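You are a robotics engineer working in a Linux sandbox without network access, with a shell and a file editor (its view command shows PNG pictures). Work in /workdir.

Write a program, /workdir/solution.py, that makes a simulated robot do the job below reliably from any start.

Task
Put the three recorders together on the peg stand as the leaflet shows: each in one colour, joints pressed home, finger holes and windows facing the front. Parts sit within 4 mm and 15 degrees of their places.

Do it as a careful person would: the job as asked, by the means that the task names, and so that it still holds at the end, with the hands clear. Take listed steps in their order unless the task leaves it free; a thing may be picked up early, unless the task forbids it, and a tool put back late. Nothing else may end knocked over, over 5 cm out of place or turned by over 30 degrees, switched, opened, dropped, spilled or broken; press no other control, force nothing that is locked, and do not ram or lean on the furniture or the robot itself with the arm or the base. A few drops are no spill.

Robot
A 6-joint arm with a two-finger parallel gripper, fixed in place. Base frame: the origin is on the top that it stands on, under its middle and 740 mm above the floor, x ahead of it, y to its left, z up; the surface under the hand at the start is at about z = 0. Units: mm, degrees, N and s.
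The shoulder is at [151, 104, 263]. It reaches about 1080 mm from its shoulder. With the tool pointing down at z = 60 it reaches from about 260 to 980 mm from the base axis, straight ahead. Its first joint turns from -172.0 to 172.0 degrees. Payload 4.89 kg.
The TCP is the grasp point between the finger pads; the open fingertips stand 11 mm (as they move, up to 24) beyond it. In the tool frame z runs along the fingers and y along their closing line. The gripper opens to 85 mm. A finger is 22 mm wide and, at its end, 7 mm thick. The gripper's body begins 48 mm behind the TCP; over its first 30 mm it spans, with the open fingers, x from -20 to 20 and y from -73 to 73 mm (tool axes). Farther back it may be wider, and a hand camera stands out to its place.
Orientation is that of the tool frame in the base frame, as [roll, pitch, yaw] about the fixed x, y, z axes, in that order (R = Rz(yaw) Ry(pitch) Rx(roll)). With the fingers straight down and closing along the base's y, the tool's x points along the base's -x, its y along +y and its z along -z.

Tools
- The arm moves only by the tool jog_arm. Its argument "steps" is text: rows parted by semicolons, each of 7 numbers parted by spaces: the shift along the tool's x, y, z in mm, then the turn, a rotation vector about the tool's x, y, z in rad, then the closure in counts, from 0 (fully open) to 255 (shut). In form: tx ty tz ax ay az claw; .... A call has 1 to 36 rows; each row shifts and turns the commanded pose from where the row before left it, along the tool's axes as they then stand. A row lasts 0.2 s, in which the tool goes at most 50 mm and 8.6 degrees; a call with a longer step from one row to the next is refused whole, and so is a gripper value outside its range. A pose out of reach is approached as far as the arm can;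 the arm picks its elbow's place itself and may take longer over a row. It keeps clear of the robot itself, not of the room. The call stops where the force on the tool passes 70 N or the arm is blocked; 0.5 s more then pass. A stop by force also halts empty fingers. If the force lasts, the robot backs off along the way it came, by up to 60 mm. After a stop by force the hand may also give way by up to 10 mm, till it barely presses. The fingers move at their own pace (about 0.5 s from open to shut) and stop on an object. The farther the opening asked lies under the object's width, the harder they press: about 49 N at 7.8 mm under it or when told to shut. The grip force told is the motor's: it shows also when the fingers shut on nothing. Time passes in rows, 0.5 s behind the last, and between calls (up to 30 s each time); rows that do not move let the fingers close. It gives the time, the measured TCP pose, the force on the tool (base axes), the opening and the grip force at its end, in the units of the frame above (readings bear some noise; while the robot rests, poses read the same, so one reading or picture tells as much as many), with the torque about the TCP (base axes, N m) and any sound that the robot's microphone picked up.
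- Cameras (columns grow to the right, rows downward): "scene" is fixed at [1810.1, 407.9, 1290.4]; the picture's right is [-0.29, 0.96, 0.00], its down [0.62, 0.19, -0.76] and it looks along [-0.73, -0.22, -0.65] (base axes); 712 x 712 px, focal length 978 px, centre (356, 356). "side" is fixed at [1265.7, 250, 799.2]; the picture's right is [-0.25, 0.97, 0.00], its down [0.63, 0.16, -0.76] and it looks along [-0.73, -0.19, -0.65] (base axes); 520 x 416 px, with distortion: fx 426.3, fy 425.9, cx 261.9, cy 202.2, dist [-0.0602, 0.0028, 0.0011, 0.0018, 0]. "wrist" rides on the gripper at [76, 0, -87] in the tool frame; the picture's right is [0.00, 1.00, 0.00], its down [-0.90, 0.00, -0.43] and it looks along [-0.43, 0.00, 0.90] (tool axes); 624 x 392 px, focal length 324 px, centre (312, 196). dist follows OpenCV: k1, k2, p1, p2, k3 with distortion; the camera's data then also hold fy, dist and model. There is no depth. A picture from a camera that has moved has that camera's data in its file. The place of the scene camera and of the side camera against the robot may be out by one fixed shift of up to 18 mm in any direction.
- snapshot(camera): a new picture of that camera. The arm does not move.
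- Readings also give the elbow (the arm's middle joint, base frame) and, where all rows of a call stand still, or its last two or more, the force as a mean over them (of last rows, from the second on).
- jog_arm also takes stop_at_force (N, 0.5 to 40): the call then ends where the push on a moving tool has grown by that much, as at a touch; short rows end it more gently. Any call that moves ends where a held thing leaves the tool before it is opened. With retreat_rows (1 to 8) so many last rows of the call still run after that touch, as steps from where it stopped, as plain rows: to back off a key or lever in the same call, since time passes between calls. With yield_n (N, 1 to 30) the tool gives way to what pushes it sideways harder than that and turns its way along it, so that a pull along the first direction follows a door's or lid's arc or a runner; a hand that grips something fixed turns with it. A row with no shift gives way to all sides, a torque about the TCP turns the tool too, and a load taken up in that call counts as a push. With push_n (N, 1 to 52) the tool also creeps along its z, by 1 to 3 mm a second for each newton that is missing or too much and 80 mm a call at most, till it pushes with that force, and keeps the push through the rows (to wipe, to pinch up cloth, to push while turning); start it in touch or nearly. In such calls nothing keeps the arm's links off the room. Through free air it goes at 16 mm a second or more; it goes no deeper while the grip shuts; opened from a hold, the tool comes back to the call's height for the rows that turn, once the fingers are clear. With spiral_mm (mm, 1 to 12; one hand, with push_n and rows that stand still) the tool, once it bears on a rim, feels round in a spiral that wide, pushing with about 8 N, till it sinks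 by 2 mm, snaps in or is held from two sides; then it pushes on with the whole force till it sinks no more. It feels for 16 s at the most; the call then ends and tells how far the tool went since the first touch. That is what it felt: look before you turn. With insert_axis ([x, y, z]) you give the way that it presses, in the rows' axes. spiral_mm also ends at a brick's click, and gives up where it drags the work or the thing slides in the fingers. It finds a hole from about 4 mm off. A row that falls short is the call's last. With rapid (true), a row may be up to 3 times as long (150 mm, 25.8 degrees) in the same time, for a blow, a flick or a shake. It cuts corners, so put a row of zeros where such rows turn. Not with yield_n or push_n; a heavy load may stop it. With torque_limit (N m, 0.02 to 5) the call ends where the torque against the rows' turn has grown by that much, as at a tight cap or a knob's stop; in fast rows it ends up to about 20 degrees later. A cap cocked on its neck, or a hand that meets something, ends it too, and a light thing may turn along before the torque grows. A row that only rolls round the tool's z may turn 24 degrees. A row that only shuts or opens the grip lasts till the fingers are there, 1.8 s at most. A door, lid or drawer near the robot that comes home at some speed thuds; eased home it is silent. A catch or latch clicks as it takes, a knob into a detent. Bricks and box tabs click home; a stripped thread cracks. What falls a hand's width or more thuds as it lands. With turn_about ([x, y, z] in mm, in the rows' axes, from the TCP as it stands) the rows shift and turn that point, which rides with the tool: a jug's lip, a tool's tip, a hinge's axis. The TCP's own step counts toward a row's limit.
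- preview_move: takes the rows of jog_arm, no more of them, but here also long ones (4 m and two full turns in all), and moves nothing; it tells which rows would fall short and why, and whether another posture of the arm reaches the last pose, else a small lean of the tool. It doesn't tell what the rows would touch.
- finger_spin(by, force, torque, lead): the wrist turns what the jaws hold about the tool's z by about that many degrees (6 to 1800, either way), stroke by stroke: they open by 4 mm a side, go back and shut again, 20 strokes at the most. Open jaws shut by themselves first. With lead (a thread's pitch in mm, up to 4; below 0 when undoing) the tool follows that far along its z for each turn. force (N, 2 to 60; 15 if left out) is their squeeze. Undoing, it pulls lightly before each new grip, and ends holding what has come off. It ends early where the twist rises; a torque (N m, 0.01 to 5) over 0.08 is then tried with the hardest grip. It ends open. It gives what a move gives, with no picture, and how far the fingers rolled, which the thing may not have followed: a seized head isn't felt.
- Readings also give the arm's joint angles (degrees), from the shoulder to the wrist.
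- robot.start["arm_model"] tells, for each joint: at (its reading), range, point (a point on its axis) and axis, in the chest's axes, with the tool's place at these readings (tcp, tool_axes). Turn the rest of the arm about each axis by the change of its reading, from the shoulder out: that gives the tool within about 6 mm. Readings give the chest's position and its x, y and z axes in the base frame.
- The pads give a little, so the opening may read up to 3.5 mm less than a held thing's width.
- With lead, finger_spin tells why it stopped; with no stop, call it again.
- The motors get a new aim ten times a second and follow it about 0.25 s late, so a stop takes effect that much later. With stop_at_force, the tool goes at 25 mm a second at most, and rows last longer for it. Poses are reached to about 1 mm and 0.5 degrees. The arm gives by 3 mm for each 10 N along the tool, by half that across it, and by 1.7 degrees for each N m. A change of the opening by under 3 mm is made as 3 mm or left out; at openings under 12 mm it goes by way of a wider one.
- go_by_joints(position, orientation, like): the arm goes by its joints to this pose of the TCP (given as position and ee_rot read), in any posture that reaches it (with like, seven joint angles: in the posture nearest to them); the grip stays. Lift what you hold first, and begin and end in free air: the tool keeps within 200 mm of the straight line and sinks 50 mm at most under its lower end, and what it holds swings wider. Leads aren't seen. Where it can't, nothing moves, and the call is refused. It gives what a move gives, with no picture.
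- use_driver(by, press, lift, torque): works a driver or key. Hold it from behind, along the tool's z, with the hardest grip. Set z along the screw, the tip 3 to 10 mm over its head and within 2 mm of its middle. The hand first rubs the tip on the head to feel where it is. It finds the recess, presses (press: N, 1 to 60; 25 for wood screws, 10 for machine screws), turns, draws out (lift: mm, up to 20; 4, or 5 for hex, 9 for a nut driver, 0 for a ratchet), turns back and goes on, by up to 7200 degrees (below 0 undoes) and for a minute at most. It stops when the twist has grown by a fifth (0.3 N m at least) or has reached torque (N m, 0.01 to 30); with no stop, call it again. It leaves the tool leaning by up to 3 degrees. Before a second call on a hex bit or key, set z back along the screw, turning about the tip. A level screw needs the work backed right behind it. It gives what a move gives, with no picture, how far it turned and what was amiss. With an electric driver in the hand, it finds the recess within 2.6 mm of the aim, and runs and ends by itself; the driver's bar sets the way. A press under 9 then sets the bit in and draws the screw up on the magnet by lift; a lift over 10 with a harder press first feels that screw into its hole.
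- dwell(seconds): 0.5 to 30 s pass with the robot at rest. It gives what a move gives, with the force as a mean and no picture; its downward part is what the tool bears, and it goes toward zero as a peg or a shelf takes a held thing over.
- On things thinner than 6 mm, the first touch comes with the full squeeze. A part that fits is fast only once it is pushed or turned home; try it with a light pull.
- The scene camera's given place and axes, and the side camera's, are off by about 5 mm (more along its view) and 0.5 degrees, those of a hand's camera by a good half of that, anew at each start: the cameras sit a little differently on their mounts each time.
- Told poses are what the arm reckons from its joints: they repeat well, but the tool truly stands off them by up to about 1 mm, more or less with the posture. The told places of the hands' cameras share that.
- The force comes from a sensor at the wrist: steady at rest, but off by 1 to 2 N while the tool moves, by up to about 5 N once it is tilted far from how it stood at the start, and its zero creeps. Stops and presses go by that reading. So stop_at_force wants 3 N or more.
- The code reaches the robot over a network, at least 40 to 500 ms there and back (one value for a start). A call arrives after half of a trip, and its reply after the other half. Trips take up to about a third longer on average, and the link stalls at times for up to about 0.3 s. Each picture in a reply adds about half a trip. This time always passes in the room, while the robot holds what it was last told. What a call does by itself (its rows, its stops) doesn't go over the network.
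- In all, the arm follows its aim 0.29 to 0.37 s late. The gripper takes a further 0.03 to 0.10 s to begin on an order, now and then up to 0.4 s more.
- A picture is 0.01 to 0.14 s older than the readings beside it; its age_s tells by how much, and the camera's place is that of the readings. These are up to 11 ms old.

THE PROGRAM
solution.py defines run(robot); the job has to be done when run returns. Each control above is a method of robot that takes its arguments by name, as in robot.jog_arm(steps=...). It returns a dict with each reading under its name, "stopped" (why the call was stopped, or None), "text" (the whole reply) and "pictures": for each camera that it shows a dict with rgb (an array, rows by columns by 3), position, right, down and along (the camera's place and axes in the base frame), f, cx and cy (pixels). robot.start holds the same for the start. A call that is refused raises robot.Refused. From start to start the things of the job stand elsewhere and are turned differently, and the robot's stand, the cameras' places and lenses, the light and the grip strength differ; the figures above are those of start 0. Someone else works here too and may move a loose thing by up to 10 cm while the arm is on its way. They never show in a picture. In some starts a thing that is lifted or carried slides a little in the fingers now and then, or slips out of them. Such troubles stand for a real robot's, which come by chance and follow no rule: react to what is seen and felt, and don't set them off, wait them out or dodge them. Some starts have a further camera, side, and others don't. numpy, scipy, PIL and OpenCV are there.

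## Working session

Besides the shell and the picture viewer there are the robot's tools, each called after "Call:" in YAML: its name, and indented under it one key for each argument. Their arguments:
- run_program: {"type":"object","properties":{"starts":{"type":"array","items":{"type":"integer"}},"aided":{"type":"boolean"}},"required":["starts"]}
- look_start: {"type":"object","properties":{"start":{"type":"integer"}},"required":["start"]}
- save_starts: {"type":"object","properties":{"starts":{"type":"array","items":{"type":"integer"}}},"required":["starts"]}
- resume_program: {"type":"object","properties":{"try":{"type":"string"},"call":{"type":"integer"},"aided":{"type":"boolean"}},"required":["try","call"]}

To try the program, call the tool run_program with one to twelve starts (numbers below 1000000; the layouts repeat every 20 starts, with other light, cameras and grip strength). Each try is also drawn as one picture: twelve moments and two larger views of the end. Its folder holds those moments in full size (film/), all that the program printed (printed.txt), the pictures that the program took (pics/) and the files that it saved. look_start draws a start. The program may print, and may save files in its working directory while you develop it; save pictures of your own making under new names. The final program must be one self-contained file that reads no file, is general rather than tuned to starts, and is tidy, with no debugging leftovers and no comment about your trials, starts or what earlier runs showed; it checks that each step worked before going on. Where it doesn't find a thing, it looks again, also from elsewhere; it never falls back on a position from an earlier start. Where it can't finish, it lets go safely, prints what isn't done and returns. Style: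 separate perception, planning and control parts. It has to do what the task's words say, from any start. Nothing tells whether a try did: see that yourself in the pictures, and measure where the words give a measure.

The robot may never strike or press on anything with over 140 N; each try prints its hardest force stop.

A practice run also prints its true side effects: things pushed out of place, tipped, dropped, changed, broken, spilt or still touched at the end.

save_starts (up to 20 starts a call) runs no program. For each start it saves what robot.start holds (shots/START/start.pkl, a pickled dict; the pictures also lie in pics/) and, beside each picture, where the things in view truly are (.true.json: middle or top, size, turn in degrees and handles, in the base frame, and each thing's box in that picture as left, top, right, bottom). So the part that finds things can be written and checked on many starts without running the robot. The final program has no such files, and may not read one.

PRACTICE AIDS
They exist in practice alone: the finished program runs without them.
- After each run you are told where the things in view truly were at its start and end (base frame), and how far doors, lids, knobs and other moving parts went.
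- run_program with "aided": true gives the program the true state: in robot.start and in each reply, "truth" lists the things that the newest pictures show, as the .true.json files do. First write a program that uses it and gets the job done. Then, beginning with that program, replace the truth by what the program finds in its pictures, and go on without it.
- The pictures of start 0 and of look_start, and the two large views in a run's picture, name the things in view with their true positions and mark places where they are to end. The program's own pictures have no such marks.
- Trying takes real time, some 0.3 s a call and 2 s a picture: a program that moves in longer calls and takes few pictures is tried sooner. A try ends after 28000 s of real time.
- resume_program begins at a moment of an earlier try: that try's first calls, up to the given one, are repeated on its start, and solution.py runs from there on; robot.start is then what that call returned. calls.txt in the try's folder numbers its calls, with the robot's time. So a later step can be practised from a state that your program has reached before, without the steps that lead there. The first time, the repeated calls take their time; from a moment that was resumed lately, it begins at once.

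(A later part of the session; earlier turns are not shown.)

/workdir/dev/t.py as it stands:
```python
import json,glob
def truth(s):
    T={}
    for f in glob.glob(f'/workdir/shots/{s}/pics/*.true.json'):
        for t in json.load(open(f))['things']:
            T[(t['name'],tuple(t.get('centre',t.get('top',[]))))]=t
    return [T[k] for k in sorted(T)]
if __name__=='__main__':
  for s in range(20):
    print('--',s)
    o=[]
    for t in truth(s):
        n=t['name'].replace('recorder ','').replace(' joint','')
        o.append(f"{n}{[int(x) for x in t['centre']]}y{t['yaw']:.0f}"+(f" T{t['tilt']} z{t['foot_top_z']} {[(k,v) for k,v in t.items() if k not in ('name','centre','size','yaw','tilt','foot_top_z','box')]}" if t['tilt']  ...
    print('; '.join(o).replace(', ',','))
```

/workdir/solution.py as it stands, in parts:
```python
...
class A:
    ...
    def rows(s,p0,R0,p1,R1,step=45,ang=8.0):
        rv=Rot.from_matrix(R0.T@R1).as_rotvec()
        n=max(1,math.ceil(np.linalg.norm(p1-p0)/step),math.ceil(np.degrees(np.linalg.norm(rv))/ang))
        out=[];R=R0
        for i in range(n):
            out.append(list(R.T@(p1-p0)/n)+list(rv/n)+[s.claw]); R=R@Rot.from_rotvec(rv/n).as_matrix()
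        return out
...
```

Call:
run_program:
  starts: [0]
  aided: true

```text
start 0: the program ran to its end; ended at 127 s after 98 calls; force stops 0; side effects: none; picture: runs/005_start0/film.png
truly, at the start (base frame, mm): recorder peg stand middle [459.0, 165.0, 49.0], turned 33.0 degrees; recorder foot joint middle [607.0, 361.0, 43.0], turned -16.0 degrees; recorder foot joint middle [406.0, -116.0, 43.0], turned 91.0 degrees; recorder foot joint middle [465.0, -80.0, 43.0], turned -4.0 degrees; recorder middle joint middle [384.0, -216.0, 96.0], turned 61.0 degrees; recorder head joint middle [504.0, -143.0, 76.0], turned 81.0 degrees; recorder middle joint middle [754.0, 419.0, 96.0], turned 94.0 degrees; recorder head joint middle [663.0, 313.0, 76.0], turned 74.0 degrees; recorder middle joint middle [444.0, -179.0, 96.0], turned -24.0 degrees; recorder head joint middle [652.0, 414.0, 76.0], turned 9.0 degrees; drying board middle [425.0, -148.0, 21.0], turned 31.0 degrees
truly, at the end (base frame, mm): recorder peg stand middle [459.0, 165.0, 49.0], turned 33.0 degrees; recorder foot joint middle [607.0, 361.0, 43.0], turned -16.0 degrees; recorder foot joint middle [405.0, -116.0, 43.0], turned 91.0 degrees; recorder foot joint middle [533.0, 223.0, 54.0], turned 45.0 degrees; recorder middle joint middle [384.0, -216.0, 96.0], turned 61.0 degrees; recorder head joint middle [503.0, -143.0, 76.0], turned 81.0 degrees; recorder middle joint middle [754.0, 419.0, 96.0], turned 94.0 degrees; recorder head joint middle [663.0, 313.0, 76.0], turned 74.0 degrees; recorder middle joint middle [533.0, 223.0, 154.0], turned 45.0 degrees; recorder head joint middle [533.0, 224.0, 284.0], turned 38.0 degrees; leaflet middle [383.0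, 370.0, 133.0], turned 45.0 degrees
9, -0.2, 143.2] F [-0.1, -0.9, 4.8] M [0.05, 0.0, -0.01] 30.4 None {'mean force': [-0.1, -0.64, 3.16]}
   T head joint [534.0, 224.0, 296.0] 33.0 1 [232.0, 360.0]
push8 107.5 [534.9, 224.0, 328.7] [180.0, -0.2, 143.2] F [-0.1, -0.7, 7.3] M [-0.03, 0.0, -0.01] 30.4 None {'mean force': [-0.11, -0.82, 6.47]}
   T head joint [534.0, 225.0, 295.0] 33.0 1 [231.0, 359.0]
push12 109.5 [535.0, 223.6, 327.9] [180.0, -0.2, 143.2] F [-0.4, -0.8, 11.4] M [-0.02, 0.06, -0.01] 30.4 None {'mean force': [-0.39, -0.94, 10.42]}
   T head joint [534.0, 224.0, 294.0] 33.0 1 [230.0, 358.0]
push16 111.3 [534.4, 223.9, 323.0] [179.8, 0.2, 143.6] F [-0.3, -0.5, 14.4] M [-0.01, 0.0, 0.03] 30.4 None {'mean force': [-0.28, -0.57, 11.52]}
   T head joint [534.0, 224.0, 290.0] 33.0 1 [225.0, 354.0]
push20 113.2 [535.0, 224.1, 322.3] [179.7, 0.2, 143.6] F [-0.7, -0.6, 20.7] M [-0.01, 0.0, 0.01] 30.4 None {'mean force': [-0.53, -0.61, 18.64]}
   T head joint [535.0, 225.0, 289.0] 33.0 1 [225.0, 353.0]
push25 115.1 [535.4, 223.9, 321.8] [179.6, 0.3, 143.6] F [-0.8, -0.6, 24.7] M [0.03, 0.0, 0.01] 30.4 None {'mean force': [-0.7, -0.64, 23.72]}
   T head joint [535.0, 225.0, 288.0] 33.0 1 [224.0, 353.0]
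push30 117.0 [535.2, 224.2, 321.1] [179.5, 0.4, 143.6] F [-0.7, -1.1, 29.8] M [0.07, 0.01, 0.01] 30.4 None {'mean force': [-0.86, -0.71, 28.17]}
   T head joint [535.0, 225.0, 288.0] 33.0 0 [224.0, 352.0]
push36 118.9 [536.1, 223.9, 316.2] [179.7, 0.5, 143.4] F [-0.9, -0.7, 33.9] M [-0.08, 0.06, -0.08] 30.0 None {'mean force': [-0.78, -0.59, 31.17], 'heard': 'snap'}
   T head joint [535.0, 224.0, 284.0] 35.0 0 [220.0, 348.0]
push42 120.8 [536.4, 224.1, 309.5] [179.6, 0.5, 143.4] F [-0.5, -0.3, 35.5] M [-0.15, 0.14, -0.09] 29.5 None {'mean force': [-0.67, -0.58, 35.97]}
   T head joint [536.0, 224.0, 284.0] 36.0 1 [220.0, 348.0]
push48 122.7 [536.7, 224.3, 300.3] [179.4, 0.6, 143.5] F [-0.5, -0.2, 43.5] M [-0.05, 0.07, -0.01] 30.8 None {'mean force': [-0.69, -0.31, 39.25]}
   T head joint [536.0, 224.0, 284.0] 37.0 1 [220.0, 348.0]
ease 124.6 [534.2, 224.2, 301.1] [179.5, 0.2, 143.6] F [0.9, 0.5, 0.6] M [0.15, -0.26, 0.03] 30.0 None {'mean force': [0.84, 0.23, 9.35]}
grip 112 125.7 48.4 0.1 [534.2, 224.2, 301.0] [0.1, -0.3, 0.5]
go t 127.0 p [534.0, 224.1, 420.0] err [0.1 0.1 0. ] 0.21 F [0.0, -0.4, -0.4] gap 48.4 {}
   T head joint [533.0, 224.0, 284.0] 38.0 0 [220.0, 348.0]
   T middle joint [533.0, 223.0, 154.0] 45.0 0 [70.0, 238.0]
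   T foot joint [533.0, 223.0, 54.0] 45.0 0 [23.0, 85.0]
```

```bash
cd /workdir; cat runs/005_start0/printed.txt | sed 's/ {}//; s/, /,/g' | cut -c1-230
```

```text
zero 0.9 [535.7,-237.0,334.9] [-179.9,0.0,180.0] F [-0.2,0.2,0.0] M [-0.03,-0.02,0.0] 85.2 None {'mean force': [-0.09,0.06,0.03]}
zero 1.8 [535.7,-237.0,334.9] [-179.9,0.0,180.0] F [0.0,0.1,0.0] M [-0.01,0.01,0.0] 85.2 None {'mean force': [-0.08,0.08,0.05]}
zero 2.7 [535.7,-237.0,334.9] [-179.9,0.0,180.0] F [-0.1,0.2,0.1] M [-0.03,-0.02,0.01] 85.2 None {'mean force': [-0.09,0.08,0.04]}
.3 3.6 [535.7,-237.0,334.9] [-179.9,0.0,180.0] F [0.0,0.1,0.0] M [-0.01,0.0,-0.01] 85.2 None
.3 4.5 [535.7,-237.0,334.9] [-179.9,0.0,180.0] F [0.0,0.0,-0.1] M [0.0,0.0,0.01] 85.2 None
.3 5.4 [534.6,-237.2,334.8] [-179.9,0.0,180.0] F [0.4,-0.1,-0.3] M [0.01,0.06,0.0] 85.2 None
.3 6.3 [534.6,-237.2,334.8] [-179.9,0.0,180.0] F [0.3,0.2,-0.3] M [-0.03,0.05,0.0] 85.2 None
dwell 7.4 [534.6,-237.2,334.8] [-179.9,0.0,180.0] F [0.1,-0.1,-0.3] M [0.02,0.01,0.0] 85.2 None {'mean force': [0.31,-0.03,-0.24]}
dwell 8.5 [534.6,-237.2,334.8] [-179.9,0.0,180.0] F [0.4,-0.1,-0.2] M [0.02,0.05,0.0] 85.2 None {'mean force': [0.33,-0.03,-0.22]}
go t 12.0 p [464.9,-79.7,400.4] err [-0.1  0.3  0.4] 0.28 F [0.0,-0.4,0.0] gap 48.0
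   T foot joint [465.0,-80.0,43.0] -4.0 0 [12.0,74.0]
go t 15.4 p [464.6,-81.0,65.6] err [-0.4 -1.   0.6] 0.32 F [0.3,0.1,0.2] gap 48.0
go t 16.3 p [465.2,-79.6,65.5] err [0.2 0.4 0.5] 0.17 F [0.3,0.1,0.1] gap 48.0
grip 255 17.4 27.1 48.7 [465.4,-79.5,65.7] [0.0,0.2,1.0]
go t 18.9 p [464.2,-79.7,104.2] err [-0.8  0.3 -0.8] 0.17 F [0.1,-0.2,-0.4] gap 27.1
go t 21.0 p [463.9,-81.2,400.8] err [-1.1 -1.2  0.8] 0.33 F [0.0,0.1,-0.2] gap 27.1
   T foot joint [464.0,-81.0,378.0] -3.0 0 [347.0,409.0]
   T peg stand [459.0,165.0,49.0] 33.0 0 [0.0,98.0]
go t 23.5 p [532.3,224.7,398.6] err [-1.6  0.7 -1.4] 0.32 F [-0.2,-0.5,0.0] gap 27.1
go t 25.5 p [534.9,223.2,169.8] err [ 1.  -0.8 -0.2] 0.32 F [-0.1,-0.2,0.1] gap 27.1
   T peg stand [459.0,165.0,49.0] 33.0 0 [0.0,98.0]
go t 26.6 p [533.5,223.5,170.2] err [-0.4 -0.5  0.2] 0.39 F [0.3,-0.2,0.0] gap 27.1
   T peg stand [459.0,165.0,49.0] 33.0 0 [0.0,98.0]
go t 27.6 p [533.3,224.8,160.3] err [-0.6  0.8  0.3] 0.39 F [0.2,-0.7,0.2] gap 27.1
go t 28.5 p [534.9,224.1,160.4] err [1.  0.1 0.4] 0.32 F [-0.1,-0.1,0.0] gap 27.1
go t 29.4 p [533.7,223.8,159.4] err [-0.2 -0.2 -0.6] 0.39 F [-0.1,-0.1,0.1] gap 27.1
STOP stopped in row 5: the force on the tool changed by as much as was asked; the commanded pose now lies on the row's line,as far along as the tool got
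go t 30.9 p [533.8,223.8,146.9] err [-0.1 -0.2 76.9] 0.32 F [0.3,0.0,0.8] gap 27.1 {'stopped in row 5': "the force on the tool changed by as much as was asked; the commanded pose now lies on the row's line,as far along as the tool
   T foot joint [534.0,224.0,124.0] 34.0 0 [93.0,155.0]
 32.1 [533.8,223.8,146.9] [179.8,0.0,111.7] F [0.0,-0.3,0.1] M [0.03,0.02,0.01] 27.1 None {'mean force': [0.24,-0.18,0.12]}
grip 112 33.2 47.5 0.0 [533.8,223.8,146.9] [0.0,-0.3,0.4]
   T foot joint [534.0,224.0,124.0] 34.0 0 [93.0,155.0]
go t 35.2 p [533.4,224.8,400.5] err [-0.5  0.8  0.5] 0.27 F [0.1,-0.2,-0.5] gap 47.5
go t 38.0 p [443.5,-179.7,400.0] err [-0.5 -0.7  0. ] 0.28 F [0.1,-0.5,-0.3] gap 47.5
   T middle joint [444.0,-179.0,96.0] -24.0 0 [12.0,180.0]
go t 40.6 p [445.1,-179.3,140.6] err [ 1.1 -0.3  0.6] 0.47 F [0.1,-0.3,0.1] gap 47.5
go t 41.5 p [443.2,-178.9,140.3] err [-0.8  0.1  0.3] 0.46 F [0.0,-0.3,0.2] gap 47.5
grip 255 43.2 23.2 48.8 [443.8,-179.1,139.7] [0.1,0.0,0.5]
go t 44.9 p [443.4,-178.8,179.9] err [-0.6  0.2 -0.1] 0.24 F [-0.3,-0.4,-0.9] gap 23.2
go t 46.6 p [443.8,-178.0,400.2] err [-0.2  1.   0.2] 0.32 F [-0.2,-0.5,-0.4] gap 23.2
   T middle joint [444.0,-179.0,357.0] -23.0 0 [273.0,441.0]
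go t 49.6 p [534.8,224.1,399.2] err [ 0.9  0.1 -0.8] 0.27 F [-0.3,-0.3,-0.6] gap 23.2
go t 51.1 p [534.4,223.6,238.4] err [ 0.5 -0.4  5.4] 0.34 F [-0.7,-0.4,14.6] gap 23.2
go t 52.0 p [534.6,223.6,233.5] err [ 0.7 -0.4  0.5] 0.27 F [-0.9,0.1,14.5] gap 23.2
go t 52.9 p [533.7,224.6,232.4] err [-0.2  0.6 -0.6] 0.55 F [1.0,0.8,12.5] gap 23.2
   T middle joint [534.0,224.0,189.0] 34.0 0 [105.0,273.0]
   T foot joint [534.0,224.0,85.0] 34.0 2 [53.0,117.0]
STOP stopped in row 12: the force on the tool changed by as much as was asked; the commanded pose now lies on the row's line,as far along as the tool got
go t 56.1 p [533.1,223.7,201.1] err [-0.8 -0.3 13.1] 0.32 F [0.7,0.1,-0.8] gap 23.2 {'heard': 'snap','stopped in row 12': "the force on the tool changed by as much as was asked; the commanded pose now lies on the row's line,as far
   T middle joint [533.0,224.0,157.0] 34.0 0 [73.0,242.0]
   T foot joint [533.0,223.0,57.0] 34.0 0 [26.0,89.0]
push4 58.1 [532.6,223.7,197.7] [-179.8,-0.1,176.3] F [0.3,-0.1,4.7] M [0.08,-0.13,0.01] 23.2 None {'mean force': [0.45,-0.06,2.72]}
   T middle joint [533.0,223.0,154.0] 34.0 0 [70.0,238.0]
push8 60.0 [533.1,223.8,197.6] [-179.8,-0.2,176.3] F [-0.2,-0.2,6.9] M [0.09,-0.14,0.01] 23.2 None {'mean force': [-0.14,-0.18,6.97]}
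   T middle joint [533.0,224.0,154.0] 34.0 0 [70.0,238.0]
push12 61.9 [533.1,223.8,197.6] [-179.8,-0.2,176.3] F [-0.3,-0.2,11.7] M [0.09,-0.05,0.02] 23.2 None {'mean force': [-0.45,-0.16,11.17]}
   T middle joint [533.0,223.0,154.0] 34.0 0 [70.0,238.0]
push16 63.8 [533.5,224.0,197.6] [-179.7,-0.4,176.3] F [-1.5,-0.7,16.3] M [0.06,0.02,0.02] 23.2 None {'mean force': [-1.09,-0.71,15.32]}
   T middle joint [534.0,224.0,154.0] 34.0 0 [70.0,238.0]
push20 65.7 [533.5,224.4,197.5] [-179.6,-0.3,176.3] F [-1.2,-1.1,18.4] M [-0.04,0.06,0.02] 23.2 None {'mean force': [-1.48,-0.74,18.76]}
   T middle joint [534.0,224.0,154.0] 34.0 1 [70.0,238.0]
push25 67.6 [534.1,224.0,197.4] [-179.7,-0.5,176.3] F [-2.3,-0.6,25.3] M [0.03,0.27,0.01] 23.2 None {'mean force': [-1.93,-0.81,24.07]}
   T middle joint [534.0,224.0,154.0] 34.0 1 [70.0,238.0]
push30 69.5 [534.2,224.1,197.1] [-179.7,-0.1,176.2] F [-1.7,-1.2,29.6] M [0.05,0.07,-0.01] 23.2 None {'mean force': [-1.96,-1.15,29.06]}
   T middle joint [534.0,224.0,154.0] 34.0 1 [70.0,238.0]
push36 71.4 [534.6,224.4,192.8] [-179.6,0.1,176.1] F [-0.7,-1.4,31.7] M [-0.06,0.03,-0.05] 22.8 None {'mean force': [-1.18,-1.13,31.75]}
   T middle joint [535.0,224.0,154.0] 36.0 1 [70.0,238.0]
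push42 73.3 [534.5,224.3,192.8] [-179.7,0.2,176.3] F [-1.4,-1.3,41.6] M [-0.07,0.11,0.01] 22.8 None {'mean force': [-1.39,-1.24,40.16]}
   T middle joint [535.0,224.0,154.0] 37.0 1 [70.0,238.0]
push48 75.2 [535.0,224.2,189.7] [-179.6,0.2,176.2] F [-3.3,-2.2,47.3] M [-0.08,0.16,0.01] 22.3 None {'mean force': [-2.84,-1.71,44.89]}
   T middle joint [535.0,224.0,154.0] 41.0 0 [70.0,238.0]
dwell 76.2 [535.0,224.3,189.7] [-179.6,0.2,176.3] F [-3.1,-2.3,47.1] M [-0.04,0.13,0.02] 22.3 None {'mean force': [-3.2,-2.17,47.25]}
   T middle joint [535.0,224.0,154.0] 41.0 0 [70.0,238.0]
   T foot joint [534.0,223.0,54.0] 41.0 0 [23.0,85.0]
up 77.3 [534.8,223.8,189.7] [-179.8,0.3,176.2] F [-1.6,-1.9,40.9] M [-0.14,0.12,0.03] 22.3 None
up 78.2 [534.6,223.9,189.7] [-179.8,0.3,176.2] F [-0.6,-2.0,33.6] M [-0.08,-0.02,0.02] 22.3 None
up 79.1 [534.1,223.8,189.7] [-179.8,0.4,176.2] F [0.5,-1.6,26.1] M [-0.1,-0.15,0.03] 22.3 None
up 80.0 [534.3,223.9,189.7] [-179.7,0.4,176.2] F [0.5,-1.6,21.6] M [-0.14,-0.17,0.03] 22.3 None
up 80.9 [534.1,223.7,189.7] [-179.8,0.4,176.2] F [1.5,-1.0,11.8] M [-0.07,-0.33,0.01] 22.3 None
up 81.8 [533.5,223.9,189.8] [-179.8,0.5,176.2] F [2.2,-1.1,6.7] M [-0.03,-0.41,0.0] 22.3 None
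grip 112 83.3 47.2 0.0 [533.4,224.0,190.0] [-0.4,-0.3,0.6]
   T middle joint [534.0,224.0,154.0] 41.0 0 [70.0,238.0]
   T foot joint [534.0,224.0,54.0] 41.0 0 [23.0,85.0]
go t 85.1 p [536.0,223.8,397.5] err [ 2.1 -0.2 -2.5] 0.84 F [-0.3,-0.4,-0.4] gap 47.2
go t 87.4 p [652.9,414.3,399.7] err [ 0.9  0.3 -0.3] 0.3 F [-0.1,0.0,0.3] gap 47.2
   T head joint [652.0,414.0,76.0] 9.0 0 [12.0,140.0]
go t 90.2 p [652.1,413.7,108.1] err [ 0.1 -0.3 -0.9] 0.17 F [-0.4,-0.3,0.3] gap 47.2
go t 91.1 p [651.9,413.5,109.4] err [-0.1 -0.5  0.4] 0.17 F [0.0,-0.1,0.2] gap 47.2
grip 255 92.8 30.4 48.3 [651.9,413.8,109.6] [-0.1,-0.2,0.0]
go t 94.3 p [651.8,413.8,149.0] err [-0.2 -0.2  0. ] 0.22 F [0.1,-0.2,-0.7] gap 30.4
go t 96.4 p [652.1,412.9,400.2] err [ 0.1 -1.1  0.2] 0.5 F [-0.1,0.4,-0.3] gap 30.4
   T head joint [652.0,414.0,366.0] 10.0 1 [302.0,430.0]
go t 98.3 p [533.7,224.1,399.3] err [-0.2  0.1 -0.7] 0.18 F [-0.1,-0.4,-0.8] gap 30.4
go t 99.4 p [534.5,224.3,347.4] err [0.6 0.3 0.4] 0.25 F [-0.1,-0.1,-0.2] gap 30.4
go t 100.3 p [533.5,224.1,347.4] err [-0.4  0.1  0.4] 0.62 F [-0.4,-0.1,-0.2] gap 30.4
go t 101.2 p [533.7,224.0,347.0] err [-0.2 -0.   0. ] 0.4 F [-0.3,0.0,-0.5] gap 30.4
   T middle joint [534.0,224.0,154.0] 41.0 0 [70.0,238.0]
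   T head joint [533.0,225.0,313.0] 33.0 1 [249.0,378.0]
STOP stopped in row 9: the force on the tool changed by as much as was asked; the commanded pose now lies on the row's line,as far along as the tool got
go t 103.6 p [534.5,224.1,330.3] err [ 0.6  0.1 23.3] 0.4 F [-0.2,-0.6,0.5] gap 30.4 {'stopped in row 9': "the force on the tool changed by as much as was asked; the commanded pose now lies on the row's line,as far along as the to
   T middle joint [533.0,224.0,154.0] 41.0 0 [70.0,238.0]
   T head joint [534.0,225.0,297.0] 33.0 1 [232.0,361.0]
push4 105.7 [534.9,223.7,329.2] [-179.9,-0.2,143.2] F [-0.1,-0.9,4.8] M [0.05,0.0,-0.01] 30.4 None {'mean force': [-0.1,-0.64,3.16]}
   T head joint [534.0,224.0,296.0] 33.0 1 [232.0,360.0]
push8 107.5 [534.9,224.0,328.7] [180.0,-0.2,143.2] F [-0.1,-0.7,7.3] M [-0.03,0.0,-0.01] 30.4 None {'mean force': [-0.11,-0.82,6.47]}
   T head joint [534.0,225.0,295.0] 33.0 1 [231.0,359.0]
push12 109.5 [535.0,223.6,327.9] [180.0,-0.2,143.2] F [-0.4,-0.8,11.4] M [-0.02,0.06,-0.01] 30.4 None {'mean force': [-0.39,-0.94,10.42]}
   T head joint [534.0,224.0,294.0] 33.0 1 [230.0,358.0]
push16 111.3 [534.4,223.9,323.0] [179.8,0.2,143.6] F [-0.3,-0.5,14.4] M [-0.01,0.0,0.03] 30.4 None {'mean force': [-0.28,-0.57,11.52]}
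   T head joint [534.0,224.0,290.0] 33.0 1 [225.0,354.0]
push20 113.2 [535.0,224.1,322.3] [179.7,0.2,143.6] F [-0.7,-0.6,20.7] M [-0.01,0.0,0.01] 30.4 None {'mean force': [-0.53,-0.61,18.64]}
   T head joint [535.0,225.0,289.0] 33.0 1 [225.0,353.0]
push25 115.1 [535.4,223.9,321.8] [179.6,0.3,143.6] F [-0.8,-0.6,24.7] M [0.03,0.0,0.01] 30.4 None {'mean force': [-0.7,-0.64,23.72]}
   T head joint [535.0,225.0,288.0] 33.0 1 [224.0,353.0]
push30 117.0 [535.2,224.2,321.1] [179.5,0.4,143.6] F [-0.7,-1.1,29.8] M [0.07,0.01,0.01] 30.4 None {'mean force': [-0.86,-0.71,28.17]}
   T head joint [535.0,225.0,288.0] 33.0 0 [224.0,352.0]
push36 118.9 [536.1,223.9,316.2] [179.7,0.5,143.4] F [-0.9,-0.7,33.9] M [-0.08,0.06,-0.08] 30.0 None {'mean force': [-0.78,-0.59,31.17],'heard': 'snap'}
   T head joint [535.0,224.0,284.0] 35.0 0 [220.0,348.0]
push42 120.8 [536.4,224.1,309.5] [179.6,0.5,143.4] F [-0.5,-0.3,35.5] M [-0.15,0.14,-0.09] 29.5 None {'mean force': [-0.67,-0.58,35.97]}
   T head joint [536.0,224.0,284.0] 36.0 1 [220.0,348.0]
push48 122.7 [536.7,224.3,300.3] [179.4,0.6,143.5] F [-0.5,-0.2,43.5] M [-0.05,0.07,-0.01] 30.8 None {'mean force': [-0.69,-0.31,39.25]}
   T head joint [536.0,224.0,284.0] 37.0 1 [220.0,348.0]
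ease 124.6 [534.2,224.2,301.1] [179.5,0.2,143.6] F [0.9,0.5,0.6] M [0.15,-0.26,0.03] 30.0 None {'mean force': [0.84,0.23,9.35]}
grip 112 125.7 48.4 0.1 [534.2,224.2,301.0] [0.1,-0.3,0.5]
go t 127.0 p [534.0,224.1,420.0] err [0.1 0.1 0. ] 0.21 F [0.0,-0.4,-0.4] gap 48.4
   T head joint [533.0,224.0,284.0] 38.0 0 [220.0,348.0]
   T middle joint [533.0,223.0,154.0] 45.0 0 [70.0,238.0]
   T foot joint [533.0,223.0,54.0] 45.0 0 [23.0,85.0]
```

```bash
cd /workdir; mkdir -p dev/src
cat > dev/src/10_geometry.py <<'E'
"""Assemble three recorders on their peg stand: feet first, then middles, then heads.

Parts of this file: geometry and models, perception, planning, control, and the job itself.
Lengths are in mm, angles in degrees, forces in N. A pose is a 4 x 4 matrix in the base frame.
"""
import itertools
import math
from dataclasses import dataclass, field

import cv2
import numpy as np
from scipy import ndimage
from scipy.optimize import least_squares
from scipy.spatial.transform import Rotation

# ======================================================================================
# Geometry
# ======================================================================================

UP = np.array([0.0, 0.0, 1.0])


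def unit(v):
    v = np.asarray(v, float)
    return v / np.maximum(np.linalg.norm(v, axis=-1, keepdims=True), 1e-9)


def wrap(angle):
    return (angle + 180.0) % 360.0 - 180.0


def heading(v):
    return math.degrees(math.atan2(v[1], v[0]))


def level(azimuth):
    """The level unit vector with this heading."""
    return np.array([math.cos(math.radians(azimuth)), math.sin(math.radians(azimuth)), 0.0])


def angle_between(a, b):
    return math.degrees(math.acos(float(np.clip(unit(a) @ unit(b), -1.0, 1.0))))


def rotation(vector):
    """Rotation matrix of a rotation vector in degrees."""
    return cv2.Rodrigues(np.radians(np.asarray(vector, float)))[0]


def turn_between(a, b):
    """Rotation vector in degrees, in the axes of pose a, that leads to pose b."""
    return Rotation.from_matrix(a[:3, :3].T @ b[:3, :3]).as_rotvec(degrees=True)


def make_pose(position=(0.0, 0.0, 0.0), axes=None):
    pose = np.eye(4)
    pose[:3, 3] = position
    if axes is not None:
        pose[:3, :3] = axes
    return pose


def axes_from(z, x_hint):
    z = unit(z)
    x = unit(x_hint - (x_hint @ z) * z)
    return np.column_stack([x, np.cross(z, x), z])


def invert(pose):
    return make_pose(-pose[:3, :3].T @ pose[:3, 3], pose[:3, :3].T)


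def apply(pose, points):
    return np.asarray(points, float) @ pose[:3, :3].T + pose[:3, 3]


def shifted(pose, offset):
    return make_pose(pose[:3, 3] + offset, pose[:3, :3])


def spun(pose, angle):
    """The pose turned about its own z."""
    return pose @ make_pose(axes=rotation(angle * UP))


def blend(a, b, share):
    return make_pose(a[:3, 3] + share * (b[:3, 3] - a[:3, 3]),
                     a[:3, :3] @ rotation(share * turn_between(a, b)))


def separation(a, b):
    """Distance and angle between two poses."""
    return np.linalg.norm(a[:3, 3] - b[:3, 3]), np.linalg.norm(turn_between(a, b))


def line(a, b, step, turn=7.5):
    """Poses from a (left out) to b, at most step and turn apart."""
    distance, angle = separation(a, b)
    count = max(1, math.ceil(distance / step), math.ceil(angle / turn))
    return [blend(a, b, (i + 1) / count) for i in range(count)]


def box_corners(low, high):
    return np.array(list(itertools.product(*zip(low, high))), float)


def hand_down(azimuth, lean=0.0):
    """Tool axes with the camera's side at this azimuth; lean tips the fingers away from it."""
    return axes_from(-UP, level(azimuth)) @ rotation([0.0, -lean, 0.0])


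E
cat > dev/src/40_kinematics.py <<'E'
# ======================================================================================
# Planning
# ======================================================================================


class Kinematics:
    """Closed-form kinematics of the arm in its elbow-up posture, from the robot's own model."""

    MOVING = [0, 1, 3, 4, 5, 6]

    def __init__(self, start):
        model = start["arm_model"]
        point = np.array(model["point"], float)[self.MOVING]
        axis = np.array(model["axis"], float)[self.MOVING]
        tcp = np.array(model["tcp"], float)
        self.shoulder = point[0] + start["chest position"]
        self.upper = np.linalg.norm(np.cross(point[2] - point[1], axis[1]))
        self.fore = np.linalg.norm(np.cross(point[3] - point[2], axis[1]))
        self.side = (point[4] - point[0]) @ axis[1]
        self.wrist = abs((point[5] - point[4]) @ axis[4])
        self.tool = (tcp - point[4]) @ axis[5]
        limits = np.array(model["range"], float)[self.MOVING]
        self.low = np.maximum(limits[:, 0] + 5.0, [-120, -90, 16, -60, 25, -180])
        self.high = np.minimum(limits[:, 1] - 5.0, [120, 110, 152, 230, 155, 180])

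    def joints(self, pose):
        """Joint angles that reach the pose well inside the limits, or None."""
        z = pose[:3, 2]
        hub = pose[:3, 3] - self.tool * z - self.shoulder
        radius = math.hypot(hub[0], hub[1])
        if radius < self.side + 40.0:
            return None
        pan = heading(hub) - math.degrees(math.asin(self.side / radius))
        out, across = level(pan), level(pan + 90.0)
        link = unit(np.cross(z, across))
        a, b = (hub - self.wrist * link) @ out, hub[2] - self.wrist * link[2]
        cosine = (a * a + b * b - self.upper ** 2 - self.fore ** 2) / (2 * self.upper * self.fore)
        if abs(cosine) > 1.0:
            return None
        elbow = math.acos(cosine)
        lift = math.atan2(a, b) - math.atan2(self.fore * math.sin(elbow),
                                             self.upper + self.fore * cosine)
        pitch = math.degrees(lift + elbow - math.atan2(-link[2], link @ out))
        roll = math.degrees(math.atan2(link @ pose[:3, 1], -link @ pose[:3, 0]))
        joints = np.array([pan, math.degrees(lift), math.degrees(elbow), wrap(pitch - 100) + 100,
                           angle_between(z, across), roll])
        return joints if np.all((joints >= self.low) & (joints <= self.high)) else None

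    def chain(self, joints):
        """The tool's pose, and the places of elbow, forearm's end and both wrist joints."""
        lift, elbow, pitch, swing = np.radians(joints[1:5])
        out, across = level(joints[0]), level(joints[0] + 90.0)
        knee = self.shoulder + self.upper * (math.sin(lift) * out + math.cos(lift) * UP)
        end = knee + self.fore * (math.sin(lift + elbow) * out + math.cos(lift + elbow) * UP)
        link = math.cos(lift + elbow - pitch) * out - math.sin(lift + elbow - pitch) * UP
        hub = end + self.side * across + self.wrist * link
        z = math.cos(swing) * across - math.sin(swing) * np.cross(link, across)
        pose = spun(make_pose(hub + self.tool * z, axes_from(z, -link)), joints[5])
        return pose, np.array([knee, end, end + self.side * across, hub])

    def bearing(self, point):
        return heading(point - self.shoulder)

    def around(self, azimuth, radius, height):
        """A point in cylinder coordinates about the arm's first joint."""
        return np.append(self.shoulder[:2], height) + radius * level(azimuth)

    def within_reach(self, pose):
        """The pose, leant outward and drawn inward as far as the arm needs, or None."""
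        out = level(self.bearing(pose[:3, 3]))
        for amount in range(0, 25, 3):
            tried = make_pose(pose[:3, 3] - 4.0 * amount * out,
                              rotation(amount * np.cross(out, UP)) @ pose[:3, :3])
            if self.joints(tried) is not None:
                return tried
        return None

    def sweep(self, first, last):
        """Poses on the straight way in joint space between two sets of joint angles."""
        change = np.abs(last - first)
        count = max(1, math.ceil(max(change[:3].sum() / 3.0, change[3:].max() / 6.0)))
        return [self.chain(first + (last - first) * (i + 1) / count)[0] for i in range(count)]


E
cat dev/src/10_geometry.py dev/src/40_kinematics.py > solution.py; cat >> solution.py <<'E'
import pickle,time
def run(robot):
    K=Kinematics(robot.start); log=[robot.start]; st={'r':robot.start}
    def P(r): return make_pose(r['position'],Rotation.from_euler('xyz',r['ee_rot'],degrees=True).as_matrix())
    def follow(poses):
        a=P(st['r']); rows=[]
        for p in poses:
            for b in line(a,p,48,8.3):
                rows.append(' '.join(f'{v:.5f}' for v in np.r_[(invert(a)@b)[:3,3],np.radians(turn_between(a,b))])+' 0'); a=b
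        for i in range(0,len(rows),36): st['r']=robot.jog_arm(steps=';'.join(rows[i:i+36]))
        print(st['r']['t'],np.round(separation(P(st['r']),a),1),st['r']['stopped'],np.round(np.abs(K.joints(a)-np.array(st['r']['joint angles'])[K.MOVING]).max(),1))
    def view(p):
        follow(K.sweep(np.array(st['r']['joint angles'])[K.MOVING],K.joints(p)))
        r=dict(robot.snapshot(camera='wrist')); r['last']=st['r']; log.append(r)
    t0=time.time()
    p=P(robot.start); p[2,3]=440; follow([p])
    S=np.array([t['centre'] for t in robot.start['truth'] if 'stand' in t['name']][0]); az=K.bearing(S)
    for d in (-60,-30,0,30,60): view(make_pose(K.around(np.clip(az+d,-90,90),450,450),hand_down(az+d+180,-5)))
    for d in (55,33,11,-11,-33,-55): view(make_pose(K.around(np.clip(az+d,-90,90),740,420),hand_down(az+d+75*np.sign(d))))
    for d in (-60,60): view(make_pose(np.append(S[:2],330)+40*level(az+180+d),hand_down(az+180+d)))
    pickle.dump(log,open('log.pkl','wb')); print('real',time.time()-t0, ' '*1500)
E
```

```text
(no output)
```

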